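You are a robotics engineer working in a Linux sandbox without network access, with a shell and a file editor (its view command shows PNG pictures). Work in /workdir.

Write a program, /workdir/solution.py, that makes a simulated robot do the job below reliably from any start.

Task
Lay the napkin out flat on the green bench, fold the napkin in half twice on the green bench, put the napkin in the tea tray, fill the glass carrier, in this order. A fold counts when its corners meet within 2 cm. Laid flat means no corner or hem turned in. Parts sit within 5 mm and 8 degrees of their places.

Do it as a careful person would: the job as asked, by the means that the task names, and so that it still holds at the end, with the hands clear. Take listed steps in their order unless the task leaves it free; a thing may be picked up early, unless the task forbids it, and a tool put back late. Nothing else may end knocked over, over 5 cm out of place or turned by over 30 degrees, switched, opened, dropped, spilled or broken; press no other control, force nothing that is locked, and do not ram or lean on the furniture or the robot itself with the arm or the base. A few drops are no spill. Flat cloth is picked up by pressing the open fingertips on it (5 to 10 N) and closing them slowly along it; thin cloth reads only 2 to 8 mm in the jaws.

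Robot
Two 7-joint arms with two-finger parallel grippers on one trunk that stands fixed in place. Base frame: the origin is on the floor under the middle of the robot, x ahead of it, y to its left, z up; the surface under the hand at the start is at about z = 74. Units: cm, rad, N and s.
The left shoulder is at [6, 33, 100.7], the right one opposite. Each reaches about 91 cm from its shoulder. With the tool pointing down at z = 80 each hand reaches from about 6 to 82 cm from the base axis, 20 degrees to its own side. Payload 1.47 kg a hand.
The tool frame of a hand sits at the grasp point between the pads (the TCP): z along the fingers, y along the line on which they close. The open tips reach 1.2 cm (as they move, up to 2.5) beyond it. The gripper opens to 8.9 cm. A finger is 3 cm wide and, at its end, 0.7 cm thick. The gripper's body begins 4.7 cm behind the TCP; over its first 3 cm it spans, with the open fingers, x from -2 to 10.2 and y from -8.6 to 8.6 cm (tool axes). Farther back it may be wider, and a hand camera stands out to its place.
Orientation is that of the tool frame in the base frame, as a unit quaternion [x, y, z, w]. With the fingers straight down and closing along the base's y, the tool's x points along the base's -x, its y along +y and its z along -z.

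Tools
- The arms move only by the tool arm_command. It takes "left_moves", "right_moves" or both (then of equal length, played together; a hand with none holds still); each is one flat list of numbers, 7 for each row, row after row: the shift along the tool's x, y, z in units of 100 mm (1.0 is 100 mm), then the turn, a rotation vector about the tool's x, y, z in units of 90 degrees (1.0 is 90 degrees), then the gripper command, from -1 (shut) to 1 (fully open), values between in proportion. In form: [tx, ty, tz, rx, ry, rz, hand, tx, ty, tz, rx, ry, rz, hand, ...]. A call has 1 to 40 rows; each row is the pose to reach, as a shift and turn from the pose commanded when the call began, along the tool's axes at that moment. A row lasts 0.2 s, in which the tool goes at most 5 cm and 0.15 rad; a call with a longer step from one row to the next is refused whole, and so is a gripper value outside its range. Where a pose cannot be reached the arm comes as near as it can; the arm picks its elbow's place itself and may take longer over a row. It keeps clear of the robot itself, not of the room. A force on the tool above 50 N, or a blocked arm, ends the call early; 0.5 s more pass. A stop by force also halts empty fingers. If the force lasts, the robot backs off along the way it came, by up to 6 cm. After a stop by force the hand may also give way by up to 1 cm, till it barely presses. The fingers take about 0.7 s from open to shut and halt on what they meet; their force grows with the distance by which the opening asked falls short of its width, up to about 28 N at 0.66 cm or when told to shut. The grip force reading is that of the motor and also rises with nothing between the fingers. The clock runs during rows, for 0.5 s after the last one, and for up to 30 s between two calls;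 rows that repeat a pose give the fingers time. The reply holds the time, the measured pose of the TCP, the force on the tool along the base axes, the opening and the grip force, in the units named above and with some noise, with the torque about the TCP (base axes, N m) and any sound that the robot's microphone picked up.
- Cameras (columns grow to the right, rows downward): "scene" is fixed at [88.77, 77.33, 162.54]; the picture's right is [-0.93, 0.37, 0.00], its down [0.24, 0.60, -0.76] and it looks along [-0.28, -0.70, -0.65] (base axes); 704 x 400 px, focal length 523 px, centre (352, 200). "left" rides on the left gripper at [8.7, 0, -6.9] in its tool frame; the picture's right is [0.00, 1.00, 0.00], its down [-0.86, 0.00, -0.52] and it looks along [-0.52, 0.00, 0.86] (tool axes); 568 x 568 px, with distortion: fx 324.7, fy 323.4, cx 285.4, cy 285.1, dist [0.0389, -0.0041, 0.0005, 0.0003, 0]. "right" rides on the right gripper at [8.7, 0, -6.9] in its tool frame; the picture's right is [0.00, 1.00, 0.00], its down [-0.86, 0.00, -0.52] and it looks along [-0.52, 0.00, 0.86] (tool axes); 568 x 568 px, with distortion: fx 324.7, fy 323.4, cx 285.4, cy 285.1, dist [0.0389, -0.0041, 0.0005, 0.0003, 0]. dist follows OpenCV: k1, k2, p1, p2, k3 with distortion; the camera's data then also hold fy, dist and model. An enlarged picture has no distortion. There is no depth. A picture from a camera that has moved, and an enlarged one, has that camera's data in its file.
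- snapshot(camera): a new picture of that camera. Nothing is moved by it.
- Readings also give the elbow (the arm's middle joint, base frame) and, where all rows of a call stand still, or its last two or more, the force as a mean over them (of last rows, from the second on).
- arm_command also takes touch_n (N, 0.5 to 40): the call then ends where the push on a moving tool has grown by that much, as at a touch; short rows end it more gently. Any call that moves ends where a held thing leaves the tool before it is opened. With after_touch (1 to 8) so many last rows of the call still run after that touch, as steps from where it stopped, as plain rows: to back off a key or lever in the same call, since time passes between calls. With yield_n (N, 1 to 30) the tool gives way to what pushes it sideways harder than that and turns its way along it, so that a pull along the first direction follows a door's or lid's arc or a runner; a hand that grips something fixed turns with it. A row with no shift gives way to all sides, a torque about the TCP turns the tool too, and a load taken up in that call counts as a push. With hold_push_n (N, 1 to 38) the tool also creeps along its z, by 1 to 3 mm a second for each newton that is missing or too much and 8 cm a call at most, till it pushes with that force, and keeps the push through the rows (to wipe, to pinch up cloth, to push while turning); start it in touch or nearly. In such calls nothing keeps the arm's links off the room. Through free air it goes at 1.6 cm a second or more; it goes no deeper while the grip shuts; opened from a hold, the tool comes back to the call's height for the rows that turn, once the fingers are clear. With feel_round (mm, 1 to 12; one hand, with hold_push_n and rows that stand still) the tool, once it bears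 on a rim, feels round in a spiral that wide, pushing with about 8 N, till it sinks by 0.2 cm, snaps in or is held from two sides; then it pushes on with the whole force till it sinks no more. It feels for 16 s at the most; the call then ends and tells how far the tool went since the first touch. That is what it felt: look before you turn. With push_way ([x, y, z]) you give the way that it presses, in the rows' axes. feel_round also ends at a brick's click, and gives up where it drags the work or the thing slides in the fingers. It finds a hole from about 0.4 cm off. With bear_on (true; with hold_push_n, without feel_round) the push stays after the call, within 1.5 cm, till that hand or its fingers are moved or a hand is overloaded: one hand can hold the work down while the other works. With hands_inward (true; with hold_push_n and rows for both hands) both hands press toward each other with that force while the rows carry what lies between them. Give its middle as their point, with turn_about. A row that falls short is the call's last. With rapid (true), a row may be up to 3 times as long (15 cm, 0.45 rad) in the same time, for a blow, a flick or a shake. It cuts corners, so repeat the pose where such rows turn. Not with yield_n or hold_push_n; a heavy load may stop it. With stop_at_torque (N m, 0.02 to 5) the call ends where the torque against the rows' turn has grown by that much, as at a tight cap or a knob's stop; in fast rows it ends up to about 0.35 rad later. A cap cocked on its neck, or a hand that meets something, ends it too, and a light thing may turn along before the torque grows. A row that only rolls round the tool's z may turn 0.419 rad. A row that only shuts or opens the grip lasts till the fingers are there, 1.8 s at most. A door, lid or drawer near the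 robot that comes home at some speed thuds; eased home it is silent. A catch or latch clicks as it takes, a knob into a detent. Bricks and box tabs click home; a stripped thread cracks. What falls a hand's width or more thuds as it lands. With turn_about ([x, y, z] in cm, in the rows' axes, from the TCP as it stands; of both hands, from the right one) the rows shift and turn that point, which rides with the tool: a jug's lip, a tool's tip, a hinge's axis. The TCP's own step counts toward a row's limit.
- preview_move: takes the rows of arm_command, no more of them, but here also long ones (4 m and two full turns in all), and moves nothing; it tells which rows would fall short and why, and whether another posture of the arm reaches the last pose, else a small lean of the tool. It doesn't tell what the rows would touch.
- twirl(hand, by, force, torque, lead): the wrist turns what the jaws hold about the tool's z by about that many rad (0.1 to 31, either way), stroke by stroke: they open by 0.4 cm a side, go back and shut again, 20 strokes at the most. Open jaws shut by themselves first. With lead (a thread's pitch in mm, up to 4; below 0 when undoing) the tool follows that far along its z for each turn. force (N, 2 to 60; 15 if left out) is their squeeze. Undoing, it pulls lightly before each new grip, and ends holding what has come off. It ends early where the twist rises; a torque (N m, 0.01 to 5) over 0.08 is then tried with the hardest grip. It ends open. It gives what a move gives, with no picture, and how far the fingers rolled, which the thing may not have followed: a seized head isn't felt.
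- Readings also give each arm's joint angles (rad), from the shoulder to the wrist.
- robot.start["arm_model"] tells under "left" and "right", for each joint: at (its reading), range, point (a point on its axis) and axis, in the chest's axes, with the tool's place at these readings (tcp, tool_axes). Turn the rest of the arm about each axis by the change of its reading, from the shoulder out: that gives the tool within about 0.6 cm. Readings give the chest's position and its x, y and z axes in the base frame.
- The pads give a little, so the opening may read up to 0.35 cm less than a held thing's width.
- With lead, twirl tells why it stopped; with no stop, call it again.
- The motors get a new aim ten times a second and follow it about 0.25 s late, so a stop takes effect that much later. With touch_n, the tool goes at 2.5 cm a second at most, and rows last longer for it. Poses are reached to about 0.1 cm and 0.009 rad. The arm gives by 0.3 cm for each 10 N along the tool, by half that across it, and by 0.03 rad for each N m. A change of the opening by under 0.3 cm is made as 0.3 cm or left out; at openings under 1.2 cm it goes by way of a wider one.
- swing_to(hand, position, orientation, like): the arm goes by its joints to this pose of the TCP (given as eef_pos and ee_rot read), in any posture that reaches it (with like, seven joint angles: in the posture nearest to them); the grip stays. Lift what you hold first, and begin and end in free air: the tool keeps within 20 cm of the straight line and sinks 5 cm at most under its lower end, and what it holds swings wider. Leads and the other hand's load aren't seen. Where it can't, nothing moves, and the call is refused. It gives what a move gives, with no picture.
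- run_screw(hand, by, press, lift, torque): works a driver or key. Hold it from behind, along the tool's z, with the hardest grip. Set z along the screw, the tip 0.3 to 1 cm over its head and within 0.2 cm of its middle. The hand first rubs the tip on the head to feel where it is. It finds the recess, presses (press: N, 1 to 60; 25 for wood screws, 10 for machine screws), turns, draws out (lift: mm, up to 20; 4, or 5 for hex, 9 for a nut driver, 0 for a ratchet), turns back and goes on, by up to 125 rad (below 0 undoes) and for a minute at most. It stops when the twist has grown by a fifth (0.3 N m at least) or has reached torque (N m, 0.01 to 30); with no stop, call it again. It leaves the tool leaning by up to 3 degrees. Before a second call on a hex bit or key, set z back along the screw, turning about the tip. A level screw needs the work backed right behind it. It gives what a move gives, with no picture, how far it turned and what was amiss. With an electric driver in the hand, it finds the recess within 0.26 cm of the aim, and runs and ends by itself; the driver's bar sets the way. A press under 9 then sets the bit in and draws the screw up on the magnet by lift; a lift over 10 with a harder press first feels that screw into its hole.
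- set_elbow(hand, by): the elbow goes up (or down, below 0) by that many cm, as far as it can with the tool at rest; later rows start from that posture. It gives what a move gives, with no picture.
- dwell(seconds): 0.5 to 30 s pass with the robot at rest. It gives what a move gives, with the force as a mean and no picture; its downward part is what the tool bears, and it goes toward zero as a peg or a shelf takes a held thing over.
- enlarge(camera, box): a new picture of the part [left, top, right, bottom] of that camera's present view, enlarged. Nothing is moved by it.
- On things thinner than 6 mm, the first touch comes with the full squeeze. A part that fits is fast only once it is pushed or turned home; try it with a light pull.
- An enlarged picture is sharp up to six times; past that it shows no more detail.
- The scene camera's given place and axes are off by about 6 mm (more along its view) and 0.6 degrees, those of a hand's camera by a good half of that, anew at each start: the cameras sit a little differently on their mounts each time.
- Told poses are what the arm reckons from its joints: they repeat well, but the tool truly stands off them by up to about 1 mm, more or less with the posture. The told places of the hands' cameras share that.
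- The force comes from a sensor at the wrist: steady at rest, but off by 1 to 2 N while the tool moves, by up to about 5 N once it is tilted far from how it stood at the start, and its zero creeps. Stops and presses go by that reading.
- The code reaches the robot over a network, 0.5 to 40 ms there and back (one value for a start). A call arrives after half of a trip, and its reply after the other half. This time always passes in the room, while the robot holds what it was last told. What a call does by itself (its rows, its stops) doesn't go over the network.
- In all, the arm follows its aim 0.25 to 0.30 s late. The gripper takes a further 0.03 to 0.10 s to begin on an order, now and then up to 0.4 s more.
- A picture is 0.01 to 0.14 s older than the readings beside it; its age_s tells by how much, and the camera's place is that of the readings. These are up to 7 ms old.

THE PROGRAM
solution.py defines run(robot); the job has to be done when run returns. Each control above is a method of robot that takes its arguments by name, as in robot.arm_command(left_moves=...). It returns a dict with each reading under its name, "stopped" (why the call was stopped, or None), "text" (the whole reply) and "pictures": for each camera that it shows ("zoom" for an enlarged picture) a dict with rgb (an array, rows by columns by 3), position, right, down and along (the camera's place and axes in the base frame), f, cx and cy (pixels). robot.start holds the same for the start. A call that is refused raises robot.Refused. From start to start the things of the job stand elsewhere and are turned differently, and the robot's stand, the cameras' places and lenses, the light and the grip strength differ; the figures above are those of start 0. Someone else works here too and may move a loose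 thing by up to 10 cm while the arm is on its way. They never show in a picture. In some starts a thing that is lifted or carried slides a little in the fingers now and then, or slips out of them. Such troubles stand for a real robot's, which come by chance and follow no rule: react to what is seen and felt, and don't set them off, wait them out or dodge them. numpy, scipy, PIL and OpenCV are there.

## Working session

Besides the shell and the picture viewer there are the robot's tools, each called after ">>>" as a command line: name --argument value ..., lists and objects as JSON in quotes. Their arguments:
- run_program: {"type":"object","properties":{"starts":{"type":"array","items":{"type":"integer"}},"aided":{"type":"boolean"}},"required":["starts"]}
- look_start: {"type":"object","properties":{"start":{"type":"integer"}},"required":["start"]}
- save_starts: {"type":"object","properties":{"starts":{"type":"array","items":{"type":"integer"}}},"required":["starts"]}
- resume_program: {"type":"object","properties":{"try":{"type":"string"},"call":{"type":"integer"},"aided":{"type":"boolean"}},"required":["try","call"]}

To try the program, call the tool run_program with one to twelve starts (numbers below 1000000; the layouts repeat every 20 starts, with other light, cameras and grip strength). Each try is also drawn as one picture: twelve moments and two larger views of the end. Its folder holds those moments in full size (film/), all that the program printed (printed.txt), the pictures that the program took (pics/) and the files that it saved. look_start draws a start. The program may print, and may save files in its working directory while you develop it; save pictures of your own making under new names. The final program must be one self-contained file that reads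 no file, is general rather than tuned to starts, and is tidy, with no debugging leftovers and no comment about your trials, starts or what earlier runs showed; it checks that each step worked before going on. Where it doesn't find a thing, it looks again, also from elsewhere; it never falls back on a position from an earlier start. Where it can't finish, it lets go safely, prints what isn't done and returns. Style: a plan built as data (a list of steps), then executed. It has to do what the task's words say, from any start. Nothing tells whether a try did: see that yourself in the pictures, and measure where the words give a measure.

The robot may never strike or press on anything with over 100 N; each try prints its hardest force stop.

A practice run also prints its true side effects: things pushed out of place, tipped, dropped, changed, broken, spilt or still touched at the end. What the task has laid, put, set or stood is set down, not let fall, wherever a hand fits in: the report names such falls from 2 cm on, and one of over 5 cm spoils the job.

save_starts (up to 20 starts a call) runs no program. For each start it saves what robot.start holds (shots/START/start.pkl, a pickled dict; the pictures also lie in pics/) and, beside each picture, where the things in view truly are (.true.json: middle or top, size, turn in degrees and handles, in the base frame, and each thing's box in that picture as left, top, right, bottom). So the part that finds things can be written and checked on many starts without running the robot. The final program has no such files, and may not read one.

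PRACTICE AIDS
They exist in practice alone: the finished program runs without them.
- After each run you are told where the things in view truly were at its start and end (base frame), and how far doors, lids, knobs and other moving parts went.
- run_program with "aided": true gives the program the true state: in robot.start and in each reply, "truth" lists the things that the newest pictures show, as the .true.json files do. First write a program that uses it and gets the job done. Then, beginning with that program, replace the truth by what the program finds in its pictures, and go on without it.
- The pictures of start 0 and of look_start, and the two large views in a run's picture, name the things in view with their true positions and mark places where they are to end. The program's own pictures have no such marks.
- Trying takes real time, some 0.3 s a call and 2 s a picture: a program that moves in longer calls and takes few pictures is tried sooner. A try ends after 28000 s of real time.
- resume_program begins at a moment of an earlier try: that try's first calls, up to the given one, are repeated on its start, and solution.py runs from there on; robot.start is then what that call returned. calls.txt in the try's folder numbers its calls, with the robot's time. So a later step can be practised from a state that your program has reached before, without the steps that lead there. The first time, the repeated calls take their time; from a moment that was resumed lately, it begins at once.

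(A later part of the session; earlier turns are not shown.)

```bash
cd /workdir; mkdir -p dev viz; cat > dev/mont.py <<'E'
import sys, cv2, numpy as np
def mont(ims, cols, out, scale=1.0, labels=None):
    ims=[cv2.imread(i) if isinstance(i,str) else i for i in ims]
    ims=[cv2.resize(i,None,fx=scale,fy=scale,interpolation=cv2.INTER_AREA if scale<1 else cv2.INTER_CUBIC) if scale!=1 else i.copy() for i in ims]
    h=max(i.shape[0] for i in ims); w=max(i.shape[1] for i in ims)
    rows=(len(ims)+cols-1)//cols
    M=np.zeros((rows*h,cols*w,3),np.uint8)
    for k,i in enumerate(ims):
        if i.ndim==2: i=cv2.cvtColor(i,cv2.COLOR_GRAY2BGR)
        if labels: cv2.putText(i,str(labels[k]),(4,16),0,0.5,(0,255,255),1,cv2.LINE_AA)
        M[k//cols*h:k//cols*h+i.shape[0],k%cols*w:k%cols*w+i.shape[1]]=i
    cv2.imwrite(out,M)
if __name__=='__main__':
    out,cols,scale=sys.argv[1],int(sys.argv[2]),float(sys.argv[3])
    mont(sys.argv[4:],cols,out,scale,[s.split('/')[-1][:-4] for s in sys.argv[4:]])
E
python3 - <<'E'
import sys; sys.path.insert(0,'dev')
from mont import mont
for a in (0,10):
    mont([f'shots/{i}/pics/000_scene.png' for i in range(a,a+10)],3,f'viz/scenes{a}.png',0.9,list(range(a,a+10)))
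import json
for i in range(20):
    t=json.load(open(f'shots/{i}/pics/000_scene.true.json'))
    print(i)
    for o in (t if isinstance(t,list) else t.get('things',t)):
        print('   ',{k:v for k,v in o.items() if k!='box'})
E
```

```text
0
    {'name': 'napkin', 'centre': [52.0, -20.0, 76.1], 'corners': [[42.8, -17.8, 75.0], [42.5, -25.2, 74.6], [60.3, -23.7, 74.8], [58.7, -15.9, 78.0]], 'top_z': 81.2, 'own_corners': [[53.4, -18.5, 74.1], [42.5, -25.2, 74.6], [46.4, -17.5, 75.2], [53.2, -22.6, 78.9]], 'lies_open': 0.17}
    {'name': 'green bench', 'top': [69.8, -19.8, 74.0], 'size': [119.0, 79.0], 'yaw': -90.0}
    {'name': 'tea tray', 'top': [52.7, -52.9, 74.4], 'size': [24.4, 24.4], 'yaw': -117.0}
    {'name': 'glass carrier', 'centre': [59.7, 10.3, 80.7], 'size': [13.3, 13.3, 13.3], 'yaw': -94.0, 'tilt': 0, 'foot_top_z': [74.0, 87.3]}
    {'name': 'chai glass', 'centre': [37.0, 4.2, 78.0], 'size': [5.5, 5.4, 8.0], 'yaw': -87.0, 'tilt': 0, 'foot_top_z': [74.0, 82.0]}
    {'name': 'chai glass', 'centre': [38.1, 15.0, 78.0], 'size': [5.5, 5.4, 8.0], 'yaw': -108.0, 'tilt': 0, 'foot_top_z': [74.0, 82.0]}
    {'name': 'chai glass', 'centre': [46.2, 1.4, 78.0], 'size': [5.5, 5.4, 8.0], 'yaw': -57.0, 'tilt': 0, 'foot_top_z': [74.0, 82.0]}
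    {'name': 'chai glass', 'centre': [46.2, 10.1, 78.0], 'size': [5.5, 5.4, 8.0], 'yaw': -86.0, 'tilt': 0, 'foot_top_z': [74.0, 82.0]}
    {'name': 'tea tray', 'centre': [52.7, -52.9, 75.1], 'size': [25.0, 25.0, 2.2], 'yaw': -117.0, 'tilt': 0, 'foot_top_z': [74.0, 76.2]}
1
    {'name': 'napkin', 'centre': [52.0, -15.0, 76.1], 'corners': [[42.8, -12.8, 75.0], [42.5, -20.2, 74.6], [60.3, -18.7, 74.8], [58.7, -10.9, 78.0]], 'top_z': 81.2, 'own_corners': [[53.4, -13.5, 74.1], [42.5, -20.2, 74.6], [46.4, -12.5, 75.2], [53.2, -17.6, 78.9]], 'lies_open': 0.17}
    {'name': 'green bench', 'top': [69.8, -14.8, 74.0], 'size': [119.0, 79.0], 'yaw': -90.0}
    {'name': 'tea tray', 'top': [53.5, -45.5, 74.4], 'size': [24.4, 24.4], 'yaw': -85.0}
    {'name': 'glass carrier', 'centre': [61.2, 14.4, 80.7], 'size': [13.3, 13.3, 13.3], 'yaw': -88.0, 'tilt': 0, 'foot_top_z': [74.0, 87.3]}
    {'name': 'chai glass', 'centre': [36.7, 6.4, 78.0], 'size': [5.5, 5.4, 8.0], 'yaw': -109.0, 'tilt': 0, 'foot_top_z': [74.0, 82.0]}
    {'name': 'chai glass', 'centre': [37.9, 19.6, 78.0], 'size': [5.5, 5.4, 8.0], 'yaw': -96.0, 'tilt': 0, 'foot_top_z': [74.0, 82.0]}
    {'name': 'chai glass', 'centre': [45.9, 8.9, 78.0], 'size': [5.5, 5.4, 8.0], 'yaw': -102.0, 'tilt': 0, 'foot_top_z': [74.0, 82.0]}
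    {'name': 'chai glass', 'centre': [48.3, 19.3, 78.0], 'size': [5.5, 5.4, 8.0], 'yaw': -81.0, 'tilt': 0, 'foot_top_z': [74.0, 82.0]}
    {'name': 'tea tray', 'centre': [53.5, -45.5, 75.1], 'size': [25.0, 25.0, 2.2], 'yaw': -85.0, 'tilt': 0, 'foot_top_z': [74.0, 76.2]}
2
    {'name': 'napkin', 'centre': [47.0, -15.0, 76.1], 'corners': [[37.8, -12.8, 75.0], [37.5, -20.2, 74.6], [55.3, -18.7, 74.8], [53.7, -10.9, 78.0]], 'top_z': 81.2, 'own_corners': [[48.4, -13.5, 74.1], [37.5, -20.2, 74.6], [41.4, -12.5, 75.2], [48.2, -17.6, 78.9]], 'lies_open': 0.17}
    {'name': 'green bench', 'top': [64.8, -14.8, 74.0], 'size': [119.0, 79.0], 'yaw': -90.0}
    {'name': 'tea tray', 'top': [45.1, -46.6, 74.4], 'size': [24.4, 24.4], 'yaw': -67.0}
    {'name': 'glass carrier', 'centre': [56.8, 14.6, 80.7], 'size': [13.3, 13.3, 13.3], 'yaw': -85.0, 'tilt': 0, 'foot_top_z': [74.0, 87.3]}
    {'name': 'chai glass', 'centre': [32.3, 6.2, 78.0], 'size': [5.5, 5.4, 8.0], 'yaw': -96.0, 'tilt': 0, 'foot_top_z': [74.0, 82.0]}
    {'name': 'chai glass', 'centre': [34.0, 17.1, 78.0], 'size': [5.5, 5.4, 8.0], 'yaw': -95.0, 'tilt': 0, 'foot_top_z': [74.0, 82.0]}
    {'name': 'chai glass', 'centre': [43.5, 7.2, 78.0], 'size': [5.5, 5.4, 8.0], 'yaw': -101.0, 'tilt': 0, 'foot_top_z': [74.0, 82.0]}
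    {'name': 'chai glass', 'centre': [43.8, 18.7, 78.0], 'size': [5.5, 5.4, 8.0], 'yaw': -74.0, 'tilt': 0, 'foot_top_z': [74.0, 82.0]}
    {'name': 'tea tray', 'centre': [45.1, -46.6, 75.1], 'size': [25.0, 25.0, 2.2], 'yaw': -67.0, 'tilt': 0, 'foot_top_z': [74.0, 76.2]}
3
    {'name': 'napkin', 'centre': [42.0, -20.0, 76.1], 'corners': [[32.8, -17.8, 75.0], [32.5, -25.2, 74.6], [50.3, -23.7, 74.8], [48.7, -15.9, 78.0]], 'top_z': 81.2, 'own_corners': [[43.4, -18.5, 74.1], [32.5, -25.2, 74.6], [36.4, -17.5, 75.2], [43.2, -22.6, 78.9]], 'lies_open': 0.17}
    {'name': 'green bench', 'top': [59.8, -19.8, 74.0], 'size': [119.0, 79.0], 'yaw': -90.0}
    {'name': 'tea tray', 'top': [42.1, -53.7, 74.4], 'size': [24.4, 24.4], 'yaw': -85.0}
    {'name': 'glass carrier', 'centre': [51.9, 7.2, 80.7], 'size': [13.3, 13.3, 13.3], 'yaw': -85.0, 'tilt': 0, 'foot_top_z': [74.0, 87.3]}
    {'name': 'chai glass', 'centre': [28.6, 3.1, 78.0], 'size': [5.5, 5.4, 8.0], 'yaw': -90.0, 'tilt': 0, 'foot_top_z': [74.0, 82.0]}
    {'name': 'chai glass', 'centre': [27.9, 12.5, 78.0], 'size': [5.5, 5.4, 8.0], 'yaw': -59.0, 'tilt': 0, 'foot_top_z': [74.0, 82.0]}
    {'name': 'chai glass', 'centre': [36.8, 4.6, 78.0], 'size': [5.5, 5.4, 8.0], 'yaw': -101.0, 'tilt': 0, 'foot_top_z': [74.0, 82.0]}
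    {'name': 'chai glass', 'centre': [39.4, 14.5, 78.0], 'size': [5.5, 5.4, 8.0], 'yaw': -96.0, 'tilt': 0, 'foot_top_z': [74.0, 82.0]}
    {'name': 'tea tray', 'centre': [42.1, -53.7, 75.1], 'size': [25.0, 25.0, 2.2], 'yaw': -85.0, 'tilt': 0, 'foot_top_z': [74.0, 76.2]}
4
    {'name': 'napkin', 'centre': [47.0, -25.0, 76.1], 'corners': [[37.8, -22.8, 75.0], [37.5, -30.2, 74.6], [55.3, -28.8, 74.8], [53.6, -21.0, 78.0]], 'top_z': 81.2, 'own_corners': [[48.4, -23.6, 74.1], [37.5, -30.2, 74.6], [41.4, -22.6, 75.2], [48.2, -27.6, 78.9]], 'lies_open': 0.17}
    {'name': 'green bench', 'top': [64.8, -24.8, 74.0], 'size': [119.0, 79.0], 'yaw': -90.0}
    {'name': 'tea tray', 'top': [48.7, -57.6, 74.4], 'size': [24.4, 24.4], 'yaw': -96.0}
    {'name': 'glass carrier', 'centre': [56.2, 4.8, 80.7], 'size': [13.3, 13.3, 13.3], 'yaw': -124.0, 'tilt': 0, 'foot_top_z': [74.0, 87.3]}
    {'name': 'chai glass', 'centre': [30.8, -2.6, 78.0], 'size': [5.5, 5.4, 8.0], 'yaw': -102.0, 'tilt': 0, 'foot_top_z': [74.0, 82.0]}
    {'name': 'chai glass', 'centre': [33.7, 9.2, 78.0], 'size': [5.5, 5.4, 8.0], 'yaw': -56.0, 'tilt': 0, 'foot_top_z': [74.0, 82.0]}
    {'name': 'chai glass', 'centre': [40.4, 0.6, 78.0], 'size': [5.5, 5.4, 8.0], 'yaw': -94.0, 'tilt': 0, 'foot_top_z': [74.0, 82.0]}
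    {'name': 'chai glass', 'centre': [42.4, 9.8, 78.0], 'size': [5.5, 5.4, 8.0], 'yaw': -95.0, 'tilt': 0, 'foot_top_z': [74.0, 82.0]}
    {'name': 'tea tray', 'centre': [48.7, -57.6, 75.1], 'size': [25.0, 25.0, 2.2], 'yaw': -96.0, 'tilt': 0, 'foot_top_z': [74.0, 76.2]}
5
    {'name': 'napkin', 'centre': [47.0, -15.0, 76.1], 'corners': [[37.8, -12.8, 75.0], [37.5, -20.2, 74.6], [55.3, -18.7, 74.8], [53.7, -10.9, 78.0]], 'top_z': 81.2, 'own_corners': [[48.4, -13.5, 74.1], [37.5, -20.2, 74.6], [41.4, -12.5, 75.2], [48.2, -17.6, 78.9]], 'lies_open': 0.17}
    {'name': 'green bench', 'top': [64.8, -14.8, 74.0], 'size': [119.0, 79.0], 'yaw': -90.0}
    {'name': 'tea tray', 'top': [47.3, -49.9, 74.4], 'size': [24.4, 24.4], 'yaw': -89.0}
    {'name': 'glass carrier', 'centre': [54.3, 12.6, 80.7], 'size': [13.3, 13.3, 13.3], 'yaw': -93.0, 'tilt': 0, 'foot_top_z': [74.0, 87.3]}
    {'name': 'chai glass', 'centre': [34.7, 9.8, 78.0], 'size': [5.5, 5.4, 8.0], 'yaw': -86.0, 'tilt': 0, 'foot_top_z': [74.0, 82.0]}
    {'name': 'chai glass', 'centre': [34.6, 17.8, 78.0], 'size': [5.5, 5.4, 8.0], 'yaw': -95.0, 'tilt': 0, 'foot_top_z': [74.0, 82.0]}
    {'name': 'chai glass', 'centre': [42.7, 9.9, 78.0], 'size': [5.5, 5.4, 8.0], 'yaw': -94.0, 'tilt': 0, 'foot_top_z': [74.0, 82.0]}
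    {'name': 'chai glass', 'centre': [42.1, 19.0, 78.0], 'size': [5.5, 5.4, 8.0], 'yaw': -93.0, 'tilt': 0, 'foot_top_z': [74.0, 82.0]}
6
    {'name': 'napkin', 'centre': [52.0, -30.0, 76.1], 'corners': [[42.8, -27.8, 75.0], [42.5, -35.2, 74.6], [60.3, -33.7, 74.8], [58.7, -25.9, 78.0]], 'top_z': 81.2, 'own_corners': [[53.4, -28.5, 74.1], [42.5, -35.2, 74.6], [46.4, -27.5, 75.2], [53.2, -32.6, 78.9]], 'lies_open': 0.17}
    {'name': 'green bench', 'top': [69.8, -29.8, 74.0], 'size': [119.0, 79.0], 'yaw': -90.0}
    {'name': 'tea tray', 'top': [49.8, -63.3, 74.4], 'size': [24.4, 24.4], 'yaw': -68.0}
    {'name': 'glass carrier', 'centre': [60.7, -3.4, 80.7], 'size': [13.3, 13.3, 13.3], 'yaw': -80.0, 'tilt': 0, 'foot_top_z': [74.0, 87.3]}
    {'name': 'chai glass', 'centre': [38.9, -6.8, 78.0], 'size': [5.5, 5.4, 8.0], 'yaw': -82.0, 'tilt': 0, 'foot_top_z': [74.0, 82.0]}
    {'name': 'chai glass', 'centre': [37.1, 1.6, 78.0], 'size': [5.5, 5.4, 8.0], 'yaw': -79.0, 'tilt': 0, 'foot_top_z': [74.0, 82.0]}
    {'name': 'chai glass', 'centre': [47.6, -5.1, 78.0], 'size': [5.5, 5.4, 8.0], 'yaw': -92.0, 'tilt': 0, 'foot_top_z': [74.0, 82.0]}
    {'name': 'chai glass', 'centre': [47.8, 4.2, 78.0], 'size': [5.5, 5.4, 8.0], 'yaw': -98.0, 'tilt': 0, 'foot_top_z': [74.0, 82.0]}
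    {'name': 'tea tray', 'centre': [49.8, -63.3, 75.1], 'size': [25.0, 25.0, 2.2], 'yaw': -68.0, 'tilt': 0, 'foot_top_z': [74.0, 76.2]}
7
    {'name': 'napkin', 'centre': [42.0, -30.0, 76.1], 'corners': [[32.8, -27.8, 75.0], [32.5, -35.2, 74.6], [50.3, -33.8, 74.8], [48.6, -26.0, 78.0]], 'top_z': 81.2, 'own_corners': [[43.4, -28.6, 74.1], [32.5, -35.2, 74.6], [36.4, -27.6, 75.2], [43.2, -32.6, 78.9]], 'lies_open': 0.17}
    {'name': 'green bench', 'top': [59.8, -29.8, 74.0], 'size': [119.0, 79.0], 'yaw': -90.0}
    {'name': 'tea tray', 'top': [42.1, -59.7, 74.4], 'size': [24.4, 24.4], 'yaw': -106.0}
    {'name': 'glass carrier', 'centre': [49.5, 2.2, 80.7], 'size': [13.3, 13.3, 13.3], 'yaw': -99.0, 'tilt': 0, 'foot_top_z': [74.0, 87.3]}
    {'name': 'chai glass', 'centre': [27.9, -7.4, 78.0], 'size': [5.5, 5.4, 8.0], 'yaw': -107.0, 'tilt': 0, 'foot_top_z': [74.0, 82.0]}
    {'name': 'chai glass', 'centre': [27.3, 3.4, 78.0], 'size': [5.5, 5.4, 8.0], 'yaw': -85.0, 'tilt': 0, 'foot_top_z': [74.0, 82.0]}
    {'name': 'chai glass', 'centre': [36.2, -7.3, 78.0], 'size': [5.5, 5.4, 8.0], 'yaw': -96.0, 'tilt': 0, 'foot_top_z': [74.0, 82.0]}
    {'name': 'chai glass', 'centre': [35.8, 3.0, 78.0], 'size': [5.5, 5.4, 8.0], 'yaw': -87.0, 'tilt': 0, 'foot_top_z': [74.0, 82.0]}
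    {'name': 'tea tray', 'centre': [42.1, -59.7, 75.1], 'size': [25.0, 25.0, 2.2], 'yaw': -106.0, 'tilt': 0, 'foot_top_z': [74.0, 76.2]}
8
    {'name': 'napkin', 'centre': [42.0, -20.0, 76.1], 'corners': [[32.8, -17.8, 75.0], [32.5, -25.2, 74.6], [50.3, -23.8, 74.8], [48.6, -16.0, 78.0]], 'top_z': 81.2, 'own_corners': [[43.4, -18.6, 74.1], [32.5, -25.2, 74.6], [36.4, -17.6, 75.2], [43.2, -22.6, 78.9]], 'lies_open': 0.17}
    {'name': 'green bench', 'top': [59.8, -19.8, 74.0], 'size': [119.0, 79.0], 'yaw': -90.0}
    {'name': 'tea tray', 'top': [40.8, -49.7, 74.4], 'size': [24.4, 24.4], 'yaw': -88.0}
    {'name': 'glass carrier', 'centre': [51.5, 6.3, 80.7], 'size': [13.3, 13.3, 13.3], 'yaw': -108.0, 'tilt': 0, 'foot_top_z': [74.0, 87.3]}
    {'name': 'chai glass', 'centre': [26.7, 2.4, 78.0], 'size': [5.5, 5.4, 8.0], 'yaw': -63.0, 'tilt': 0, 'foot_top_z': [74.0, 82.0]}
    {'name': 'chai glass', 'centre': [26.6, 14.1, 78.0], 'size': [5.5, 5.4, 8.0], 'yaw': -68.0, 'tilt': 0, 'foot_top_z': [74.0, 82.0]}
    {'name': 'chai glass', 'centre': [36.2, 1.6, 78.0], 'size': [5.5, 5.4, 8.0], 'yaw': -100.0, 'tilt': 0, 'foot_top_z': [74.0, 82.0]}
    {'name': 'chai glass', 'centre': [38.0, 13.0, 78.0], 'size': [5.5, 5.4, 8.0], 'yaw': -68.0, 'tilt': 0, 'foot_top_z': [74.0, 82.0]}
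    {'name': 'tea tray', 'centre': [40.8, -49.7, 75.1], 'size': [25.0, 25.0, 2.2], 'yaw': -88.0, 'tilt': 0, 'foot_top_z': [74.0, 76.2]}
9
    {'name': 'napkin', 'centre': [42.0, -25.0, 76.1], 'corners': [[32.8, -22.8, 75.0], [32.5, -30.2, 74.6], [50.3, -28.7, 74.8], [48.7, -20.9, 78.0]], 'top_z': 81.2, 'own_corners': [[43.4, -23.5, 74.1], [32.5, -30.2, 74.6], [36.4, -22.5, 75.2], [43.2, -27.6, 78.9]], 'lies_open': 0.17}
    {'name': 'green bench', 'top': [59.8, -24.8, 74.0], 'size': [119.0, 79.0], 'yaw': -90.0}
    {'name': 'tea tray', 'top': [42.1, -54.4, 74.4], 'size': [24.4, 24.4], 'yaw': -89.0}
    {'name': 'glass carrier', 'centre': [51.4, 2.5, 80.7], 'size': [13.3, 13.3, 13.3], 'yaw': -54.0, 'tilt': 0, 'foot_top_z': [74.0, 87.3]}
    {'name': 'chai glass', 'centre': [25.8, -1.6, 78.0], 'size': [5.5, 5.4, 8.0], 'yaw': -100.0, 'tilt': 0, 'foot_top_z': [74.0, 82.0]}
    {'name': 'chai glass', 'centre': [29.4, 10.1, 78.0], 'size': [5.5, 5.4, 8.0], 'yaw': -112.0, 'tilt': 0, 'foot_top_z': [74.0, 82.0]}
    {'name': 'chai glass', 'centre': [36.7, 0.2, 78.0], 'size': [5.5, 5.4, 8.0], 'yaw': -89.0, 'tilt': 0, 'foot_top_z': [74.0, 82.0]}
    {'name': 'chai glass', 'centre': [37.6, 7.6, 78.0], 'size': [5.5, 5.4, 8.0], 'yaw': -95.0, 'tilt': 0, 'foot_top_z': [74.0, 82.0]}
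    {'name': 'tea tray', 'centre': [42.1, -54.4, 75.1], 'size': [25.0, 25.0, 2.2], 'yaw': -89.0, 'tilt': 0, 'foot_top_z': [74.0, 76.2]}
10
    {'name': 'napkin', 'centre': [47.0, -15.0, 76.1], 'corners': [[37.8, -12.8, 75.0], [37.5, -20.2, 74.6], [55.3, -18.7, 74.8], [53.7, -10.9, 78.0]], 'top_z': 81.2, 'own_corners': [[48.4, -13.5, 74.1], [37.5, -20.2, 74.6], [41.4, -12.5, 75.2], [48.2, -17.6, 78.9]], 'lies_open': 0.17}
    {'name': 'green bench', 'top': [64.8, -14.8, 74.0], 'size': [119.0, 79.0], 'yaw': -90.0}
    {'name': 'tea tray', 'top': [50.5, -46.9, 74.4], 'size': [24.4, 24.4], 'yaw': -77.0}
    {'name': 'glass carrier', 'centre': [57.4, 11.7, 80.7], 'size': [13.3, 13.3, 13.3], 'yaw': -63.0, 'tilt': 0, 'foot_top_z': [74.0, 87.3]}
    {'name': 'chai glass', 'centre': [32.4, 8.5, 78.0], 'size': [5.5, 5.4, 8.0], 'yaw': -103.0, 'tilt': 0, 'foot_top_z': [74.0, 82.0]}
    {'name': 'chai glass', 'centre': [32.0, 17.7, 78.0], 'size': [5.5, 5.4, 8.0], 'yaw': -55.0, 'tilt': 0, 'foot_top_z': [74.0, 82.0]}
    {'name': 'chai glass', 'centre': [41.9, 7.4, 78.0], 'size': [5.5, 5.4, 8.0], 'yaw': -113.0, 'tilt': 0, 'foot_top_z': [74.0, 82.0]}
    {'name': 'chai glass', 'centre': [43.4, 19.7, 78.0], 'size': [5.5, 5.4, 8.0], 'yaw': -91.0, 'tilt': 0, 'foot_top_z': [74.0, 82.0]}
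    {'name': 'tea tray', 'centre': [50.5, -46.9, 75.1], 'size': [25.0, 25.0, 2.2], 'yaw': -77.0, 'tilt': 0, 'foot_top_z': [74.0, 76.2]}
11
    {'name': 'napkin', 'centre': [52.0, -20.0, 76.1], 'corners': [[42.8, -17.8, 75.0], [42.5, -25.2, 74.6], [60.3, -23.7, 74.8], [58.7, -15.9, 78.0]], 'top_z': 81.2, 'own_corners': [[53.4, -18.5, 74.1], [42.5, -25.2, 74.6], [46.4, -17.5, 75.2], [53.2, -22.6, 78.9]], 'lies_open': 0.17}
    {'name': 'green bench', 'top': [69.8, -19.8, 74.0], 'size': [119.0, 79.0], 'yaw': -90.0}
    {'name': 'tea tray', 'top': [52.5, -49.2, 74.4], 'size': [24.4, 24.4], 'yaw': -72.0}
    {'name': 'glass carrier', 'centre': [61.0, 7.8, 80.7], 'size': [13.3, 13.3, 13.3], 'yaw': -94.0, 'tilt': 0, 'foot_top_z': [74.0, 87.3]}
    {'name': 'chai glass', 'centre': [36.4, 4.3, 78.0], 'size': [5.5, 5.4, 8.0], 'yaw': -89.0, 'tilt': 0, 'foot_top_z': [74.0, 82.0]}
    {'name': 'chai glass', 'centre': [39.2, 13.4, 78.0], 'size': [5.5, 5.4, 8.0], 'yaw': -114.0, 'tilt': 0, 'foot_top_z': [74.0, 82.0]}
    {'name': 'chai glass', 'centre': [48.0, 4.0, 78.0], 'size': [5.5, 5.4, 8.0], 'yaw': -78.0, 'tilt': 0, 'foot_top_z': [74.0, 82.0]}
    {'name': 'chai glass', 'centre': [49.0, 12.0, 78.0], 'size': [5.5, 5.4, 8.0], 'yaw': -85.0, 'tilt': 0, 'foot_top_z': [74.0, 82.0]}
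    {'name': 'tea tray', 'centre': [52.5, -49.2, 75.1], 'size': [25.0, 25.0, 2.2], 'yaw': -72.0, 'tilt': 0, 'foot_top_z': [74.0, 76.2]}
12
    {'name': 'napkin', 'centre': [52.0, -15.0, 76.1], 'corners': [[42.8, -12.8, 75.0], [42.5, -20.2, 74.6], [60.3, -18.7, 74.8], [58.7, -10.9, 78.0]], 'top_z': 81.2, 'own_corners': [[53.4, -13.5, 74.1], [42.5, -20.2, 74.6], [46.4, -12.5, 75.2], [53.2, -17.6, 78.9]], 'lies_open': 0.17}
    {'name': 'green bench', 'top': [69.8, -14.8, 74.0], 'size': [119.0, 79.0], 'yaw': -90.0}
    {'name': 'tea tray', 'top': [55.2, -47.4, 74.4], 'size': [24.4, 24.4], 'yaw': -76.0}
    {'name': 'glass carrier', 'centre': [60.9, 11.6, 80.7], 'size': [13.3, 13.3, 13.3], 'yaw': -62.0, 'tilt': 0, 'foot_top_z': [74.0, 87.3]}
    {'name': 'chai glass', 'centre': [39.7, 8.3, 78.0], 'size': [5.5, 5.4, 8.0], 'yaw': -87.0, 'tilt': 0, 'foot_top_z': [74.0, 82.0]}
    {'name': 'chai glass', 'centre': [36.4, 20.5, 78.0], 'size': [5.5, 5.4, 8.0], 'yaw': -66.0, 'tilt': 0, 'foot_top_z': [74.0, 82.0]}
    {'name': 'chai glass', 'centre': [47.0, 9.2, 78.0], 'size': [5.5, 5.4, 8.0], 'yaw': -87.0, 'tilt': 0, 'foot_top_z': [74.0, 82.0]}
    {'name': 'chai glass', 'centre': [47.0, 20.0, 78.0], 'size': [5.5, 5.4, 8.0], 'yaw': -84.0, 'tilt': 0, 'foot_top_z': [74.0, 82.0]}
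    {'name': 'tea tray', 'centre': [55.2, -47.4, 75.1], 'size': [25.0, 25.0, 2.2], 'yaw': -76.0, 'tilt': 0, 'foot_top_z': [74.0, 76.2]}
13
    {'name': 'napkin', 'centre': [42.0, -15.0, 76.1], 'corners': [[32.8, -12.8, 75.0], [32.5, -20.2, 74.6], [50.3, -18.7, 74.8], [48.7, -10.9, 78.0]], 'top_z': 81.2, 'own_corners': [[43.4, -13.5, 74.1], [32.5, -20.2, 74.6], [36.4, -12.5, 75.2], [43.2, -17.6, 78.9]], 'lies_open': 0.17}
    {'name': 'green bench', 'top': [59.8, -14.8, 74.0], 'size': [119.0, 79.0], 'yaw': -90.0}
    {'name': 'tea tray', 'top': [43.1, -46.6, 74.4], 'size': [24.4, 24.4], 'yaw': -99.0}
    {'name': 'glass carrier', 'centre': [52.6, 16.4, 80.7], 'size': [13.3, 13.3, 13.3], 'yaw': -96.0, 'tilt': 0, 'foot_top_z': [74.0, 87.3]}
    {'name': 'chai glass', 'centre': [28.5, 8.1, 78.0], 'size': [5.5, 5.4, 8.0], 'yaw': -87.0, 'tilt': 0, 'foot_top_z': [74.0, 82.0]}
    {'name': 'chai glass', 'centre': [29.8, 20.0, 78.0], 'size': [5.5, 5.4, 8.0], 'yaw': -80.0, 'tilt': 0, 'foot_top_z': [74.0, 82.0]}
    {'name': 'chai glass', 'centre': [38.3, 7.4, 78.0], 'size': [5.5, 5.4, 8.0], 'yaw': -81.0, 'tilt': 0, 'foot_top_z': [74.0, 82.0]}
    {'name': 'chai glass', 'centre': [38.8, 18.1, 78.0], 'size': [5.5, 5.4, 8.0], 'yaw': -85.0, 'tilt': 0, 'foot_top_z': [74.0, 82.0]}
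    {'name': 'tea tray', 'centre': [43.1, -46.6, 75.1], 'size': [25.0, 25.0, 2.2], 'yaw': -99.0, 'tilt': 0, 'foot_top_z': [74.0, 76.2]}
14
    {'name': 'napkin', 'centre': [42.0, -30.0, 76.1], 'corners': [[32.8, -27.8, 75.0], [32.5, -35.2, 74.6], [50.3, -33.8, 74.8], [48.6, -26.0, 78.0]], 'top_z': 81.2, 'own_corners': [[43.4, -28.6, 74.1], [32.5, -35.2, 74.6], [36.4, -27.6, 75.2], [43.2, -32.6, 78.9]], 'lies_open': 0.17}
    {'name': 'green bench', 'top': [59.8, -29.8, 74.0], 'size': [119.0, 79.0], 'yaw': -90.0}
    {'name': 'tea tray', 'top': [43.7, -59.8, 74.4], 'size': [24.4, 24.4], 'yaw': -76.0}
    {'name': 'glass carrier', 'centre': [52.4, -0.7, 80.7], 'size': [13.3, 13.3, 13.3], 'yaw': -105.0, 'tilt': 0, 'foot_top_z': [74.0, 87.3]}
    {'name': 'chai glass', 'centre': [29.4, -7.1, 78.0], 'size': [5.5, 5.4, 8.0], 'yaw': -82.0, 'tilt': 0, 'foot_top_z': [74.0, 82.0]}
    {'name': 'chai glass', 'centre': [30.0, 5.5, 78.0], 'size': [5.5, 5.4, 8.0], 'yaw': -89.0, 'tilt': 0, 'foot_top_z': [74.0, 82.0]}
    {'name': 'chai glass', 'centre': [37.0, -5.5, 78.0], 'size': [5.5, 5.4, 8.0], 'yaw': -87.0, 'tilt': 0, 'foot_top_z': [74.0, 82.0]}
    {'name': 'chai glass', 'centre': [39.3, 4.5, 78.0], 'size': [5.5, 5.4, 8.0], 'yaw': -74.0, 'tilt': 0, 'foot_top_z': [74.0, 82.0]}
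    {'name': 'tea tray', 'centre': [43.7, -59.8, 75.1], 'size': [25.0, 25.0, 2.2], 'yaw': -76.0, 'tilt': 0, 'foot_top_z': [74.0, 76.2]}
15
    {'name': 'napkin', 'centre': [47.0, -15.0, 76.1], 'corners': [[37.8, -12.8, 75.0], [37.5, -20.2, 74.6], [55.3, -18.7, 74.8], [53.7, -10.9, 78.0]], 'top_z': 81.2, 'own_corners': [[48.4, -13.5, 74.1], [37.5, -20.2, 74.6], [41.4, -12.5, 75.2], [48.2, -17.6, 78.9]], 'lies_open': 0.17}
    {'name': 'green bench', 'top': [64.8, -14.8, 74.0], 'size': [119.0, 79.0], 'yaw': -90.0}
    {'name': 'tea tray', 'top': [45.1, -46.8, 74.4], 'size': [24.4, 24.4], 'yaw': -100.0}
    {'name': 'glass carrier', 'centre': [55.8, 14.2, 80.7], 'size': [13.3, 13.3, 13.3], 'yaw': -119.0, 'tilt': 0, 'foot_top_z': [74.0, 87.3]}
    {'name': 'chai glass', 'centre': [31.6, 7.4, 78.0], 'size': [5.5, 5.4, 8.0], 'yaw': -93.0, 'tilt': 0, 'foot_top_z': [74.0, 82.0]}
    {'name': 'chai glass', 'centre': [30.9, 20.2, 78.0], 'size': [5.5, 5.4, 8.0], 'yaw': -88.0, 'tilt': 0, 'foot_top_z': [74.0, 82.0]}
    {'name': 'chai glass', 'centre': [41.6, 9.6, 78.0], 'size': [5.5, 5.4, 8.0], 'yaw': -94.0, 'tilt': 0, 'foot_top_z': [74.0, 82.0]}
    {'name': 'chai glass', 'centre': [40.4, 18.2, 78.0], 'size': [5.5, 5.4, 8.0], 'yaw': -89.0, 'tilt': 0, 'foot_top_z': [74.0, 82.0]}
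    {'name': 'tea tray', 'centre': [45.1, -46.8, 75.1], 'size': [25.0, 25.0, 2.2], 'yaw': -100.0, 'tilt': 0, 'foot_top_z': [74.0, 76.2]}
16
    {'name': 'napkin', 'centre': [52.0, -15.0, 76.1], 'corners': [[42.8, -12.8, 75.0], [42.5, -20.2, 74.6], [60.3, -18.7, 74.8], [58.7, -10.9, 78.0]], 'top_z': 81.2, 'own_corners': [[53.4, -13.5, 74.1], [42.5, -20.2, 74.6], [46.4, -12.5, 75.2], [53.2, -17.6, 78.9]], 'lies_open': 0.17}
    {'name': 'green bench', 'top': [69.8, -14.8, 74.0], 'size': [119.0, 79.0], 'yaw': -90.0}
    {'name': 'tea tray', 'top': [55.4, -45.1, 74.4], 'size': [24.4, 24.4], 'yaw': -99.0}
    {'name': 'glass carrier', 'centre': [61.9, 11.5, 80.7], 'size': [13.3, 13.3, 13.3], 'yaw': -93.0, 'tilt': 0, 'foot_top_z': [74.0, 87.3]}
    {'name': 'chai glass', 'centre': [37.0, 8.6, 78.0], 'size': [5.5, 5.4, 8.0], 'yaw': -109.0, 'tilt': 0, 'foot_top_z': [74.0, 82.0]}
    {'name': 'chai glass', 'centre': [38.1, 18.2, 78.0], 'size': [5.5, 5.4, 8.0], 'yaw': -80.0, 'tilt': 0, 'foot_top_z': [74.0, 82.0]}
    {'name': 'chai glass', 'centre': [48.5, 8.9, 78.0], 'size': [5.5, 5.4, 8.0], 'yaw': -88.0, 'tilt': 0, 'foot_top_z': [74.0, 82.0]}
    {'name': 'chai glass', 'centre': [46.4, 18.3, 78.0], 'size': [5.5, 5.4, 8.0], 'yaw': -89.0, 'tilt': 0, 'foot_top_z': [74.0, 82.0]}
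    {'name': 'tea tray', 'centre': [55.4, -45.1, 75.1], 'size': [25.0, 25.0, 2.2], 'yaw': -99.0, 'tilt': 0, 'foot_top_z': [74.0, 76.2]}
17
    {'name': 'napkin', 'centre': [47.0, -15.0, 76.1], 'corners': [[37.8, -12.8, 75.0], [37.5, -20.2, 74.6], [55.3, -18.7, 74.8], [53.7, -10.9, 78.0]], 'top_z': 81.2, 'own_corners': [[48.4, -13.5, 74.1], [37.5, -20.2, 74.6], [41.4, -12.5, 75.2], [48.2, -17.6, 78.9]], 'lies_open': 0.17}
    {'name': 'green bench', 'top': [64.8, -14.8, 74.0], 'size': [119.0, 79.0], 'yaw': -90.0}
    {'name': 'tea tray', 'top': [47.5, -45.7, 74.4], 'size': [24.4, 24.4], 'yaw': -113.0}
    {'name': 'glass carrier', 'centre': [53.5, 11.9, 80.7], 'size': [13.3, 13.3, 13.3], 'yaw': -92.0, 'tilt': 0, 'foot_top_z': [74.0, 87.3]}
    {'name': 'chai glass', 'centre': [32.0, 8.5, 78.0], 'size': [5.5, 5.4, 8.0], 'yaw': -93.0, 'tilt': 0, 'foot_top_z': [74.0, 82.0]}
    {'name': 'chai glass', 'centre': [31.6, 19.5, 78.0], 'size': [5.5, 5.4, 8.0], 'yaw': -90.0, 'tilt': 0, 'foot_top_z': [74.0, 82.0]}
    {'name': 'chai glass', 'centre': [40.4, 7.6, 78.0], 'size': [5.5, 5.4, 8.0], 'yaw': -89.0, 'tilt': 0, 'foot_top_z': [74.0, 82.0]}
    {'name': 'chai glass', 'centre': [41.7, 19.9, 78.0], 'size': [5.5, 5.4, 8.0], 'yaw': -86.0, 'tilt': 0, 'foot_top_z': [74.0, 82.0]}
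    {'name': 'tea tray', 'centre': [47.5, -45.7, 75.1], 'size': [25.0, 25.0, 2.2], 'yaw': -113.0, 'tilt': 0, 'foot_top_z': [74.0, 76.2]}
18
    {'name': 'napkin', 'centre': [52.0, -15.0, 76.1], 'corners': [[42.8, -12.8, 75.0], [42.5, -20.2, 74.6], [60.3, -18.7, 74.8], [58.7, -10.9, 78.0]], 'top_z': 81.2, 'own_corners': [[53.4, -13.5, 74.1], [42.5, -20.2, 74.6], [46.4, -12.5, 75.2], [53.2, -17.6, 78.9]], 'lies_open': 0.17}
    {'name': 'green bench', 'top': [69.8, -14.8, 74.0], 'size': [119.0, 79.0], 'yaw': -90.0}
    {'name': 'tea tray', 'top': [52.8, -47.9, 74.4], 'size': [24.4, 24.4], 'yaw': -101.0}
    {'name': 'glass carrier', 'centre': [62.5, 12.2, 80.7], 'size': [13.3, 13.3, 13.3], 'yaw': -101.0, 'tilt': 0, 'foot_top_z': [74.0, 87.3]}
    {'name': 'chai glass', 'centre': [38.7, 6.3, 78.0], 'size': [5.5, 5.4, 8.0], 'yaw': -82.0, 'tilt': 0, 'foot_top_z': [74.0, 82.0]}
    {'name': 'chai glass', 'centre': [39.3, 18.6, 78.0], 'size': [5.5, 5.4, 8.0], 'yaw': -105.0, 'tilt': 0, 'foot_top_z': [74.0, 82.0]}
    {'name': 'chai glass', 'centre': [46.6, 8.8, 78.0], 'size': [5.5, 5.4, 8.0], 'yaw': -81.0, 'tilt': 0, 'foot_top_z': [74.0, 82.0]}
    {'name': 'chai glass', 'centre': [50.1, 19.2, 78.0], 'size': [5.5, 5.4, 8.0], 'yaw': -84.0, 'tilt': 0, 'foot_top_z': [74.0, 82.0]}
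    {'name': 'tea tray', 'centre': [52.8, -47.9, 75.1], 'size': [25.0, 25.0, 2.2], 'yaw': -101.0, 'tilt': 0, 'foot_top_z': [74.0, 76.2]}
19
    {'name': 'napkin', 'centre': [47.0, -30.0, 76.1], 'corners': [[37.8, -27.8, 75.0], [37.5, -35.2, 74.6], [55.3, -33.7, 74.8], [53.7, -25.9, 78.0]], 'top_z': 81.2, 'own_corners': [[48.4, -28.5, 74.1], [37.5, -35.2, 74.6], [41.4, -27.5, 75.2], [48.2, -32.6, 78.9]], 'lies_open': 0.17}
    {'name': 'green bench', 'top': [64.8, -29.8, 74.0], 'size': [119.0, 79.0], 'yaw': -90.0}
    {'name': 'tea tray', 'top': [47.9, -64.7, 74.4], 'size': [24.4, 24.4], 'yaw': -86.0}
    {'name': 'glass carrier', 'centre': [54.7, -3.3, 80.7], 'size': [13.3, 13.3, 13.3], 'yaw': -78.0, 'tilt': 0, 'foot_top_z': [74.0, 87.3]}
    {'name': 'chai glass', 'centre': [31.9, -6.6, 78.0], 'size': [5.5, 5.4, 8.0], 'yaw': -82.0, 'tilt': 0, 'foot_top_z': [74.0, 82.0]}
    {'name': 'chai glass', 'centre': [31.7, 4.1, 78.0], 'size': [5.5, 5.4, 8.0], 'yaw': -64.0, 'tilt': 0, 'foot_top_z': [74.0, 82.0]}
    {'name': 'chai glass', 'centre': [41.0, -8.6, 78.0], 'size': [5.5, 5.4, 8.0], 'yaw': -113.0, 'tilt': 0, 'foot_top_z': [74.0, 82.0]}
    {'name': 'chai glass', 'centre': [40.1, 0.1, 78.0], 'size': [5.5, 5.4, 8.0], 'yaw': -88.0, 'tilt': 0, 'foot_top_z': [74.0, 82.0]}
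    {'name': 'tea tray', 'centre': [47.9, -64.7, 75.1], 'size': [25.0, 25.0, 2.2], 'yaw': -86.0, 'tilt': 0, 'foot_top_z': [74.0, 76.2]}
```

View /workdir/viz/scenes0.png

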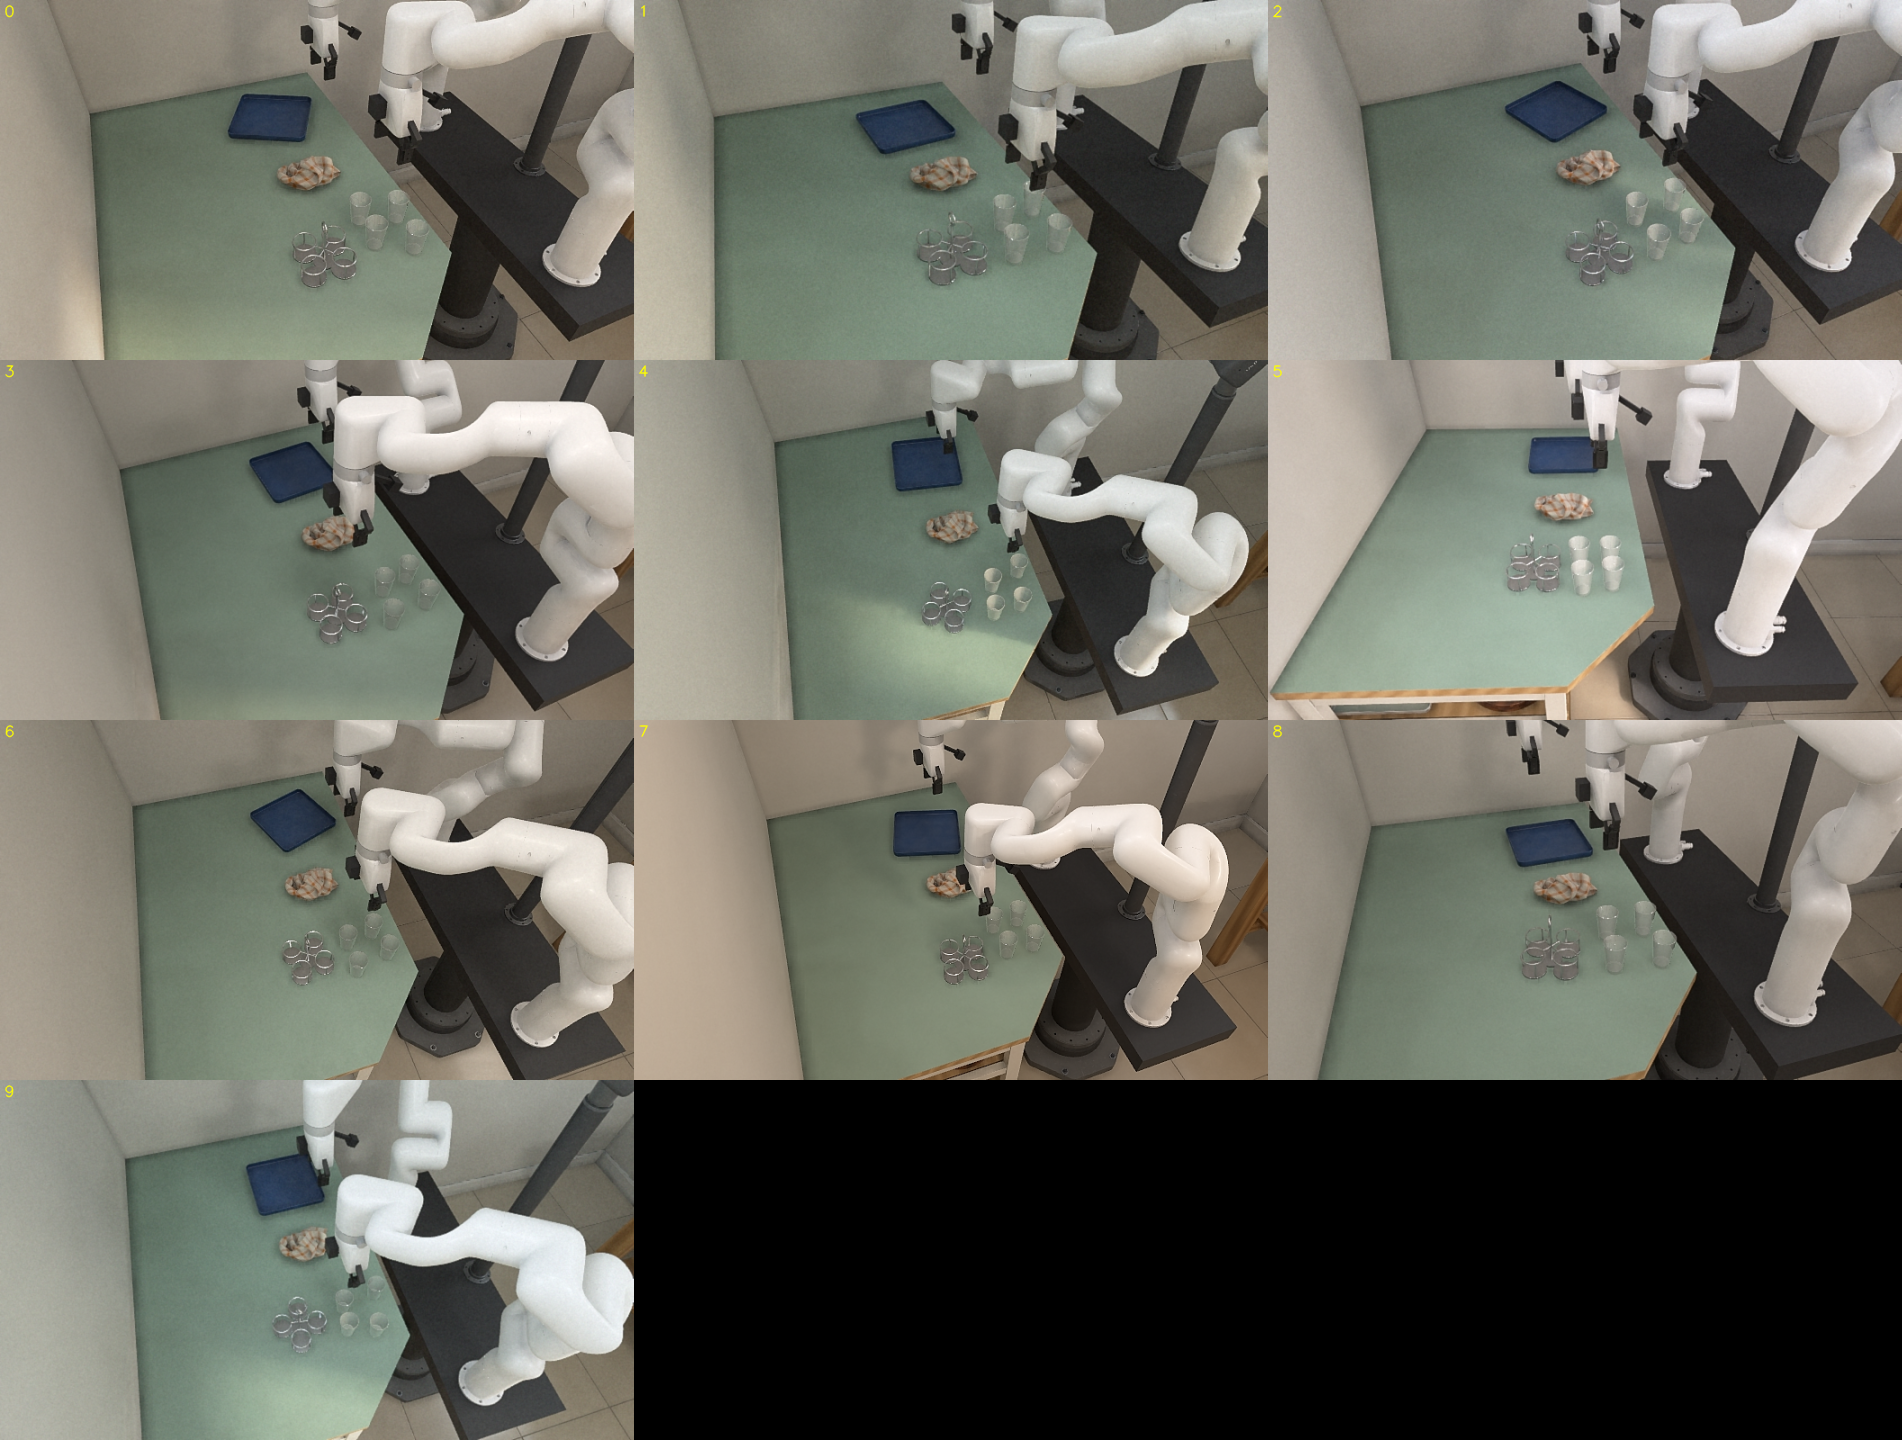

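```bash
cd /workdir; python3 - <<'E'
import sys; sys.path.insert(0,'dev')
from mont import mont
import pickle, numpy as np
mont([f'shots/{i}/pics/000_right.png' for i in range(20)],5,f'viz/rights.png',0.6,list(range(20)))
mont([f'shots/{i}/pics/000_left.png' for i in range(20)],5,f'viz/lefts.png',0.6,list(range(20)))
for i in range(20):
    d=pickle.load(open(f'shots/{i}/start.pkl','rb'))
    s=d['scene']
    print(i,d['left_eef_pos'],d['right_eef_pos'],d['left_ee_rot'],d['chest position'],s['position'],s['along'],s['f'],d['left']['f'],d['left']['cx'],d['left']['rgb'].shape,d['left']['dist'][:2], (d['left']['position']-d['left_eef_pos']).round(2))
E
python3 -c "import mujoco; print(mujoco.__version__)"
```

```text
3.10.0Traceback (most recent call last):
  File "<stdin>", line 8, in <module>
KeyError: 'scene'
```

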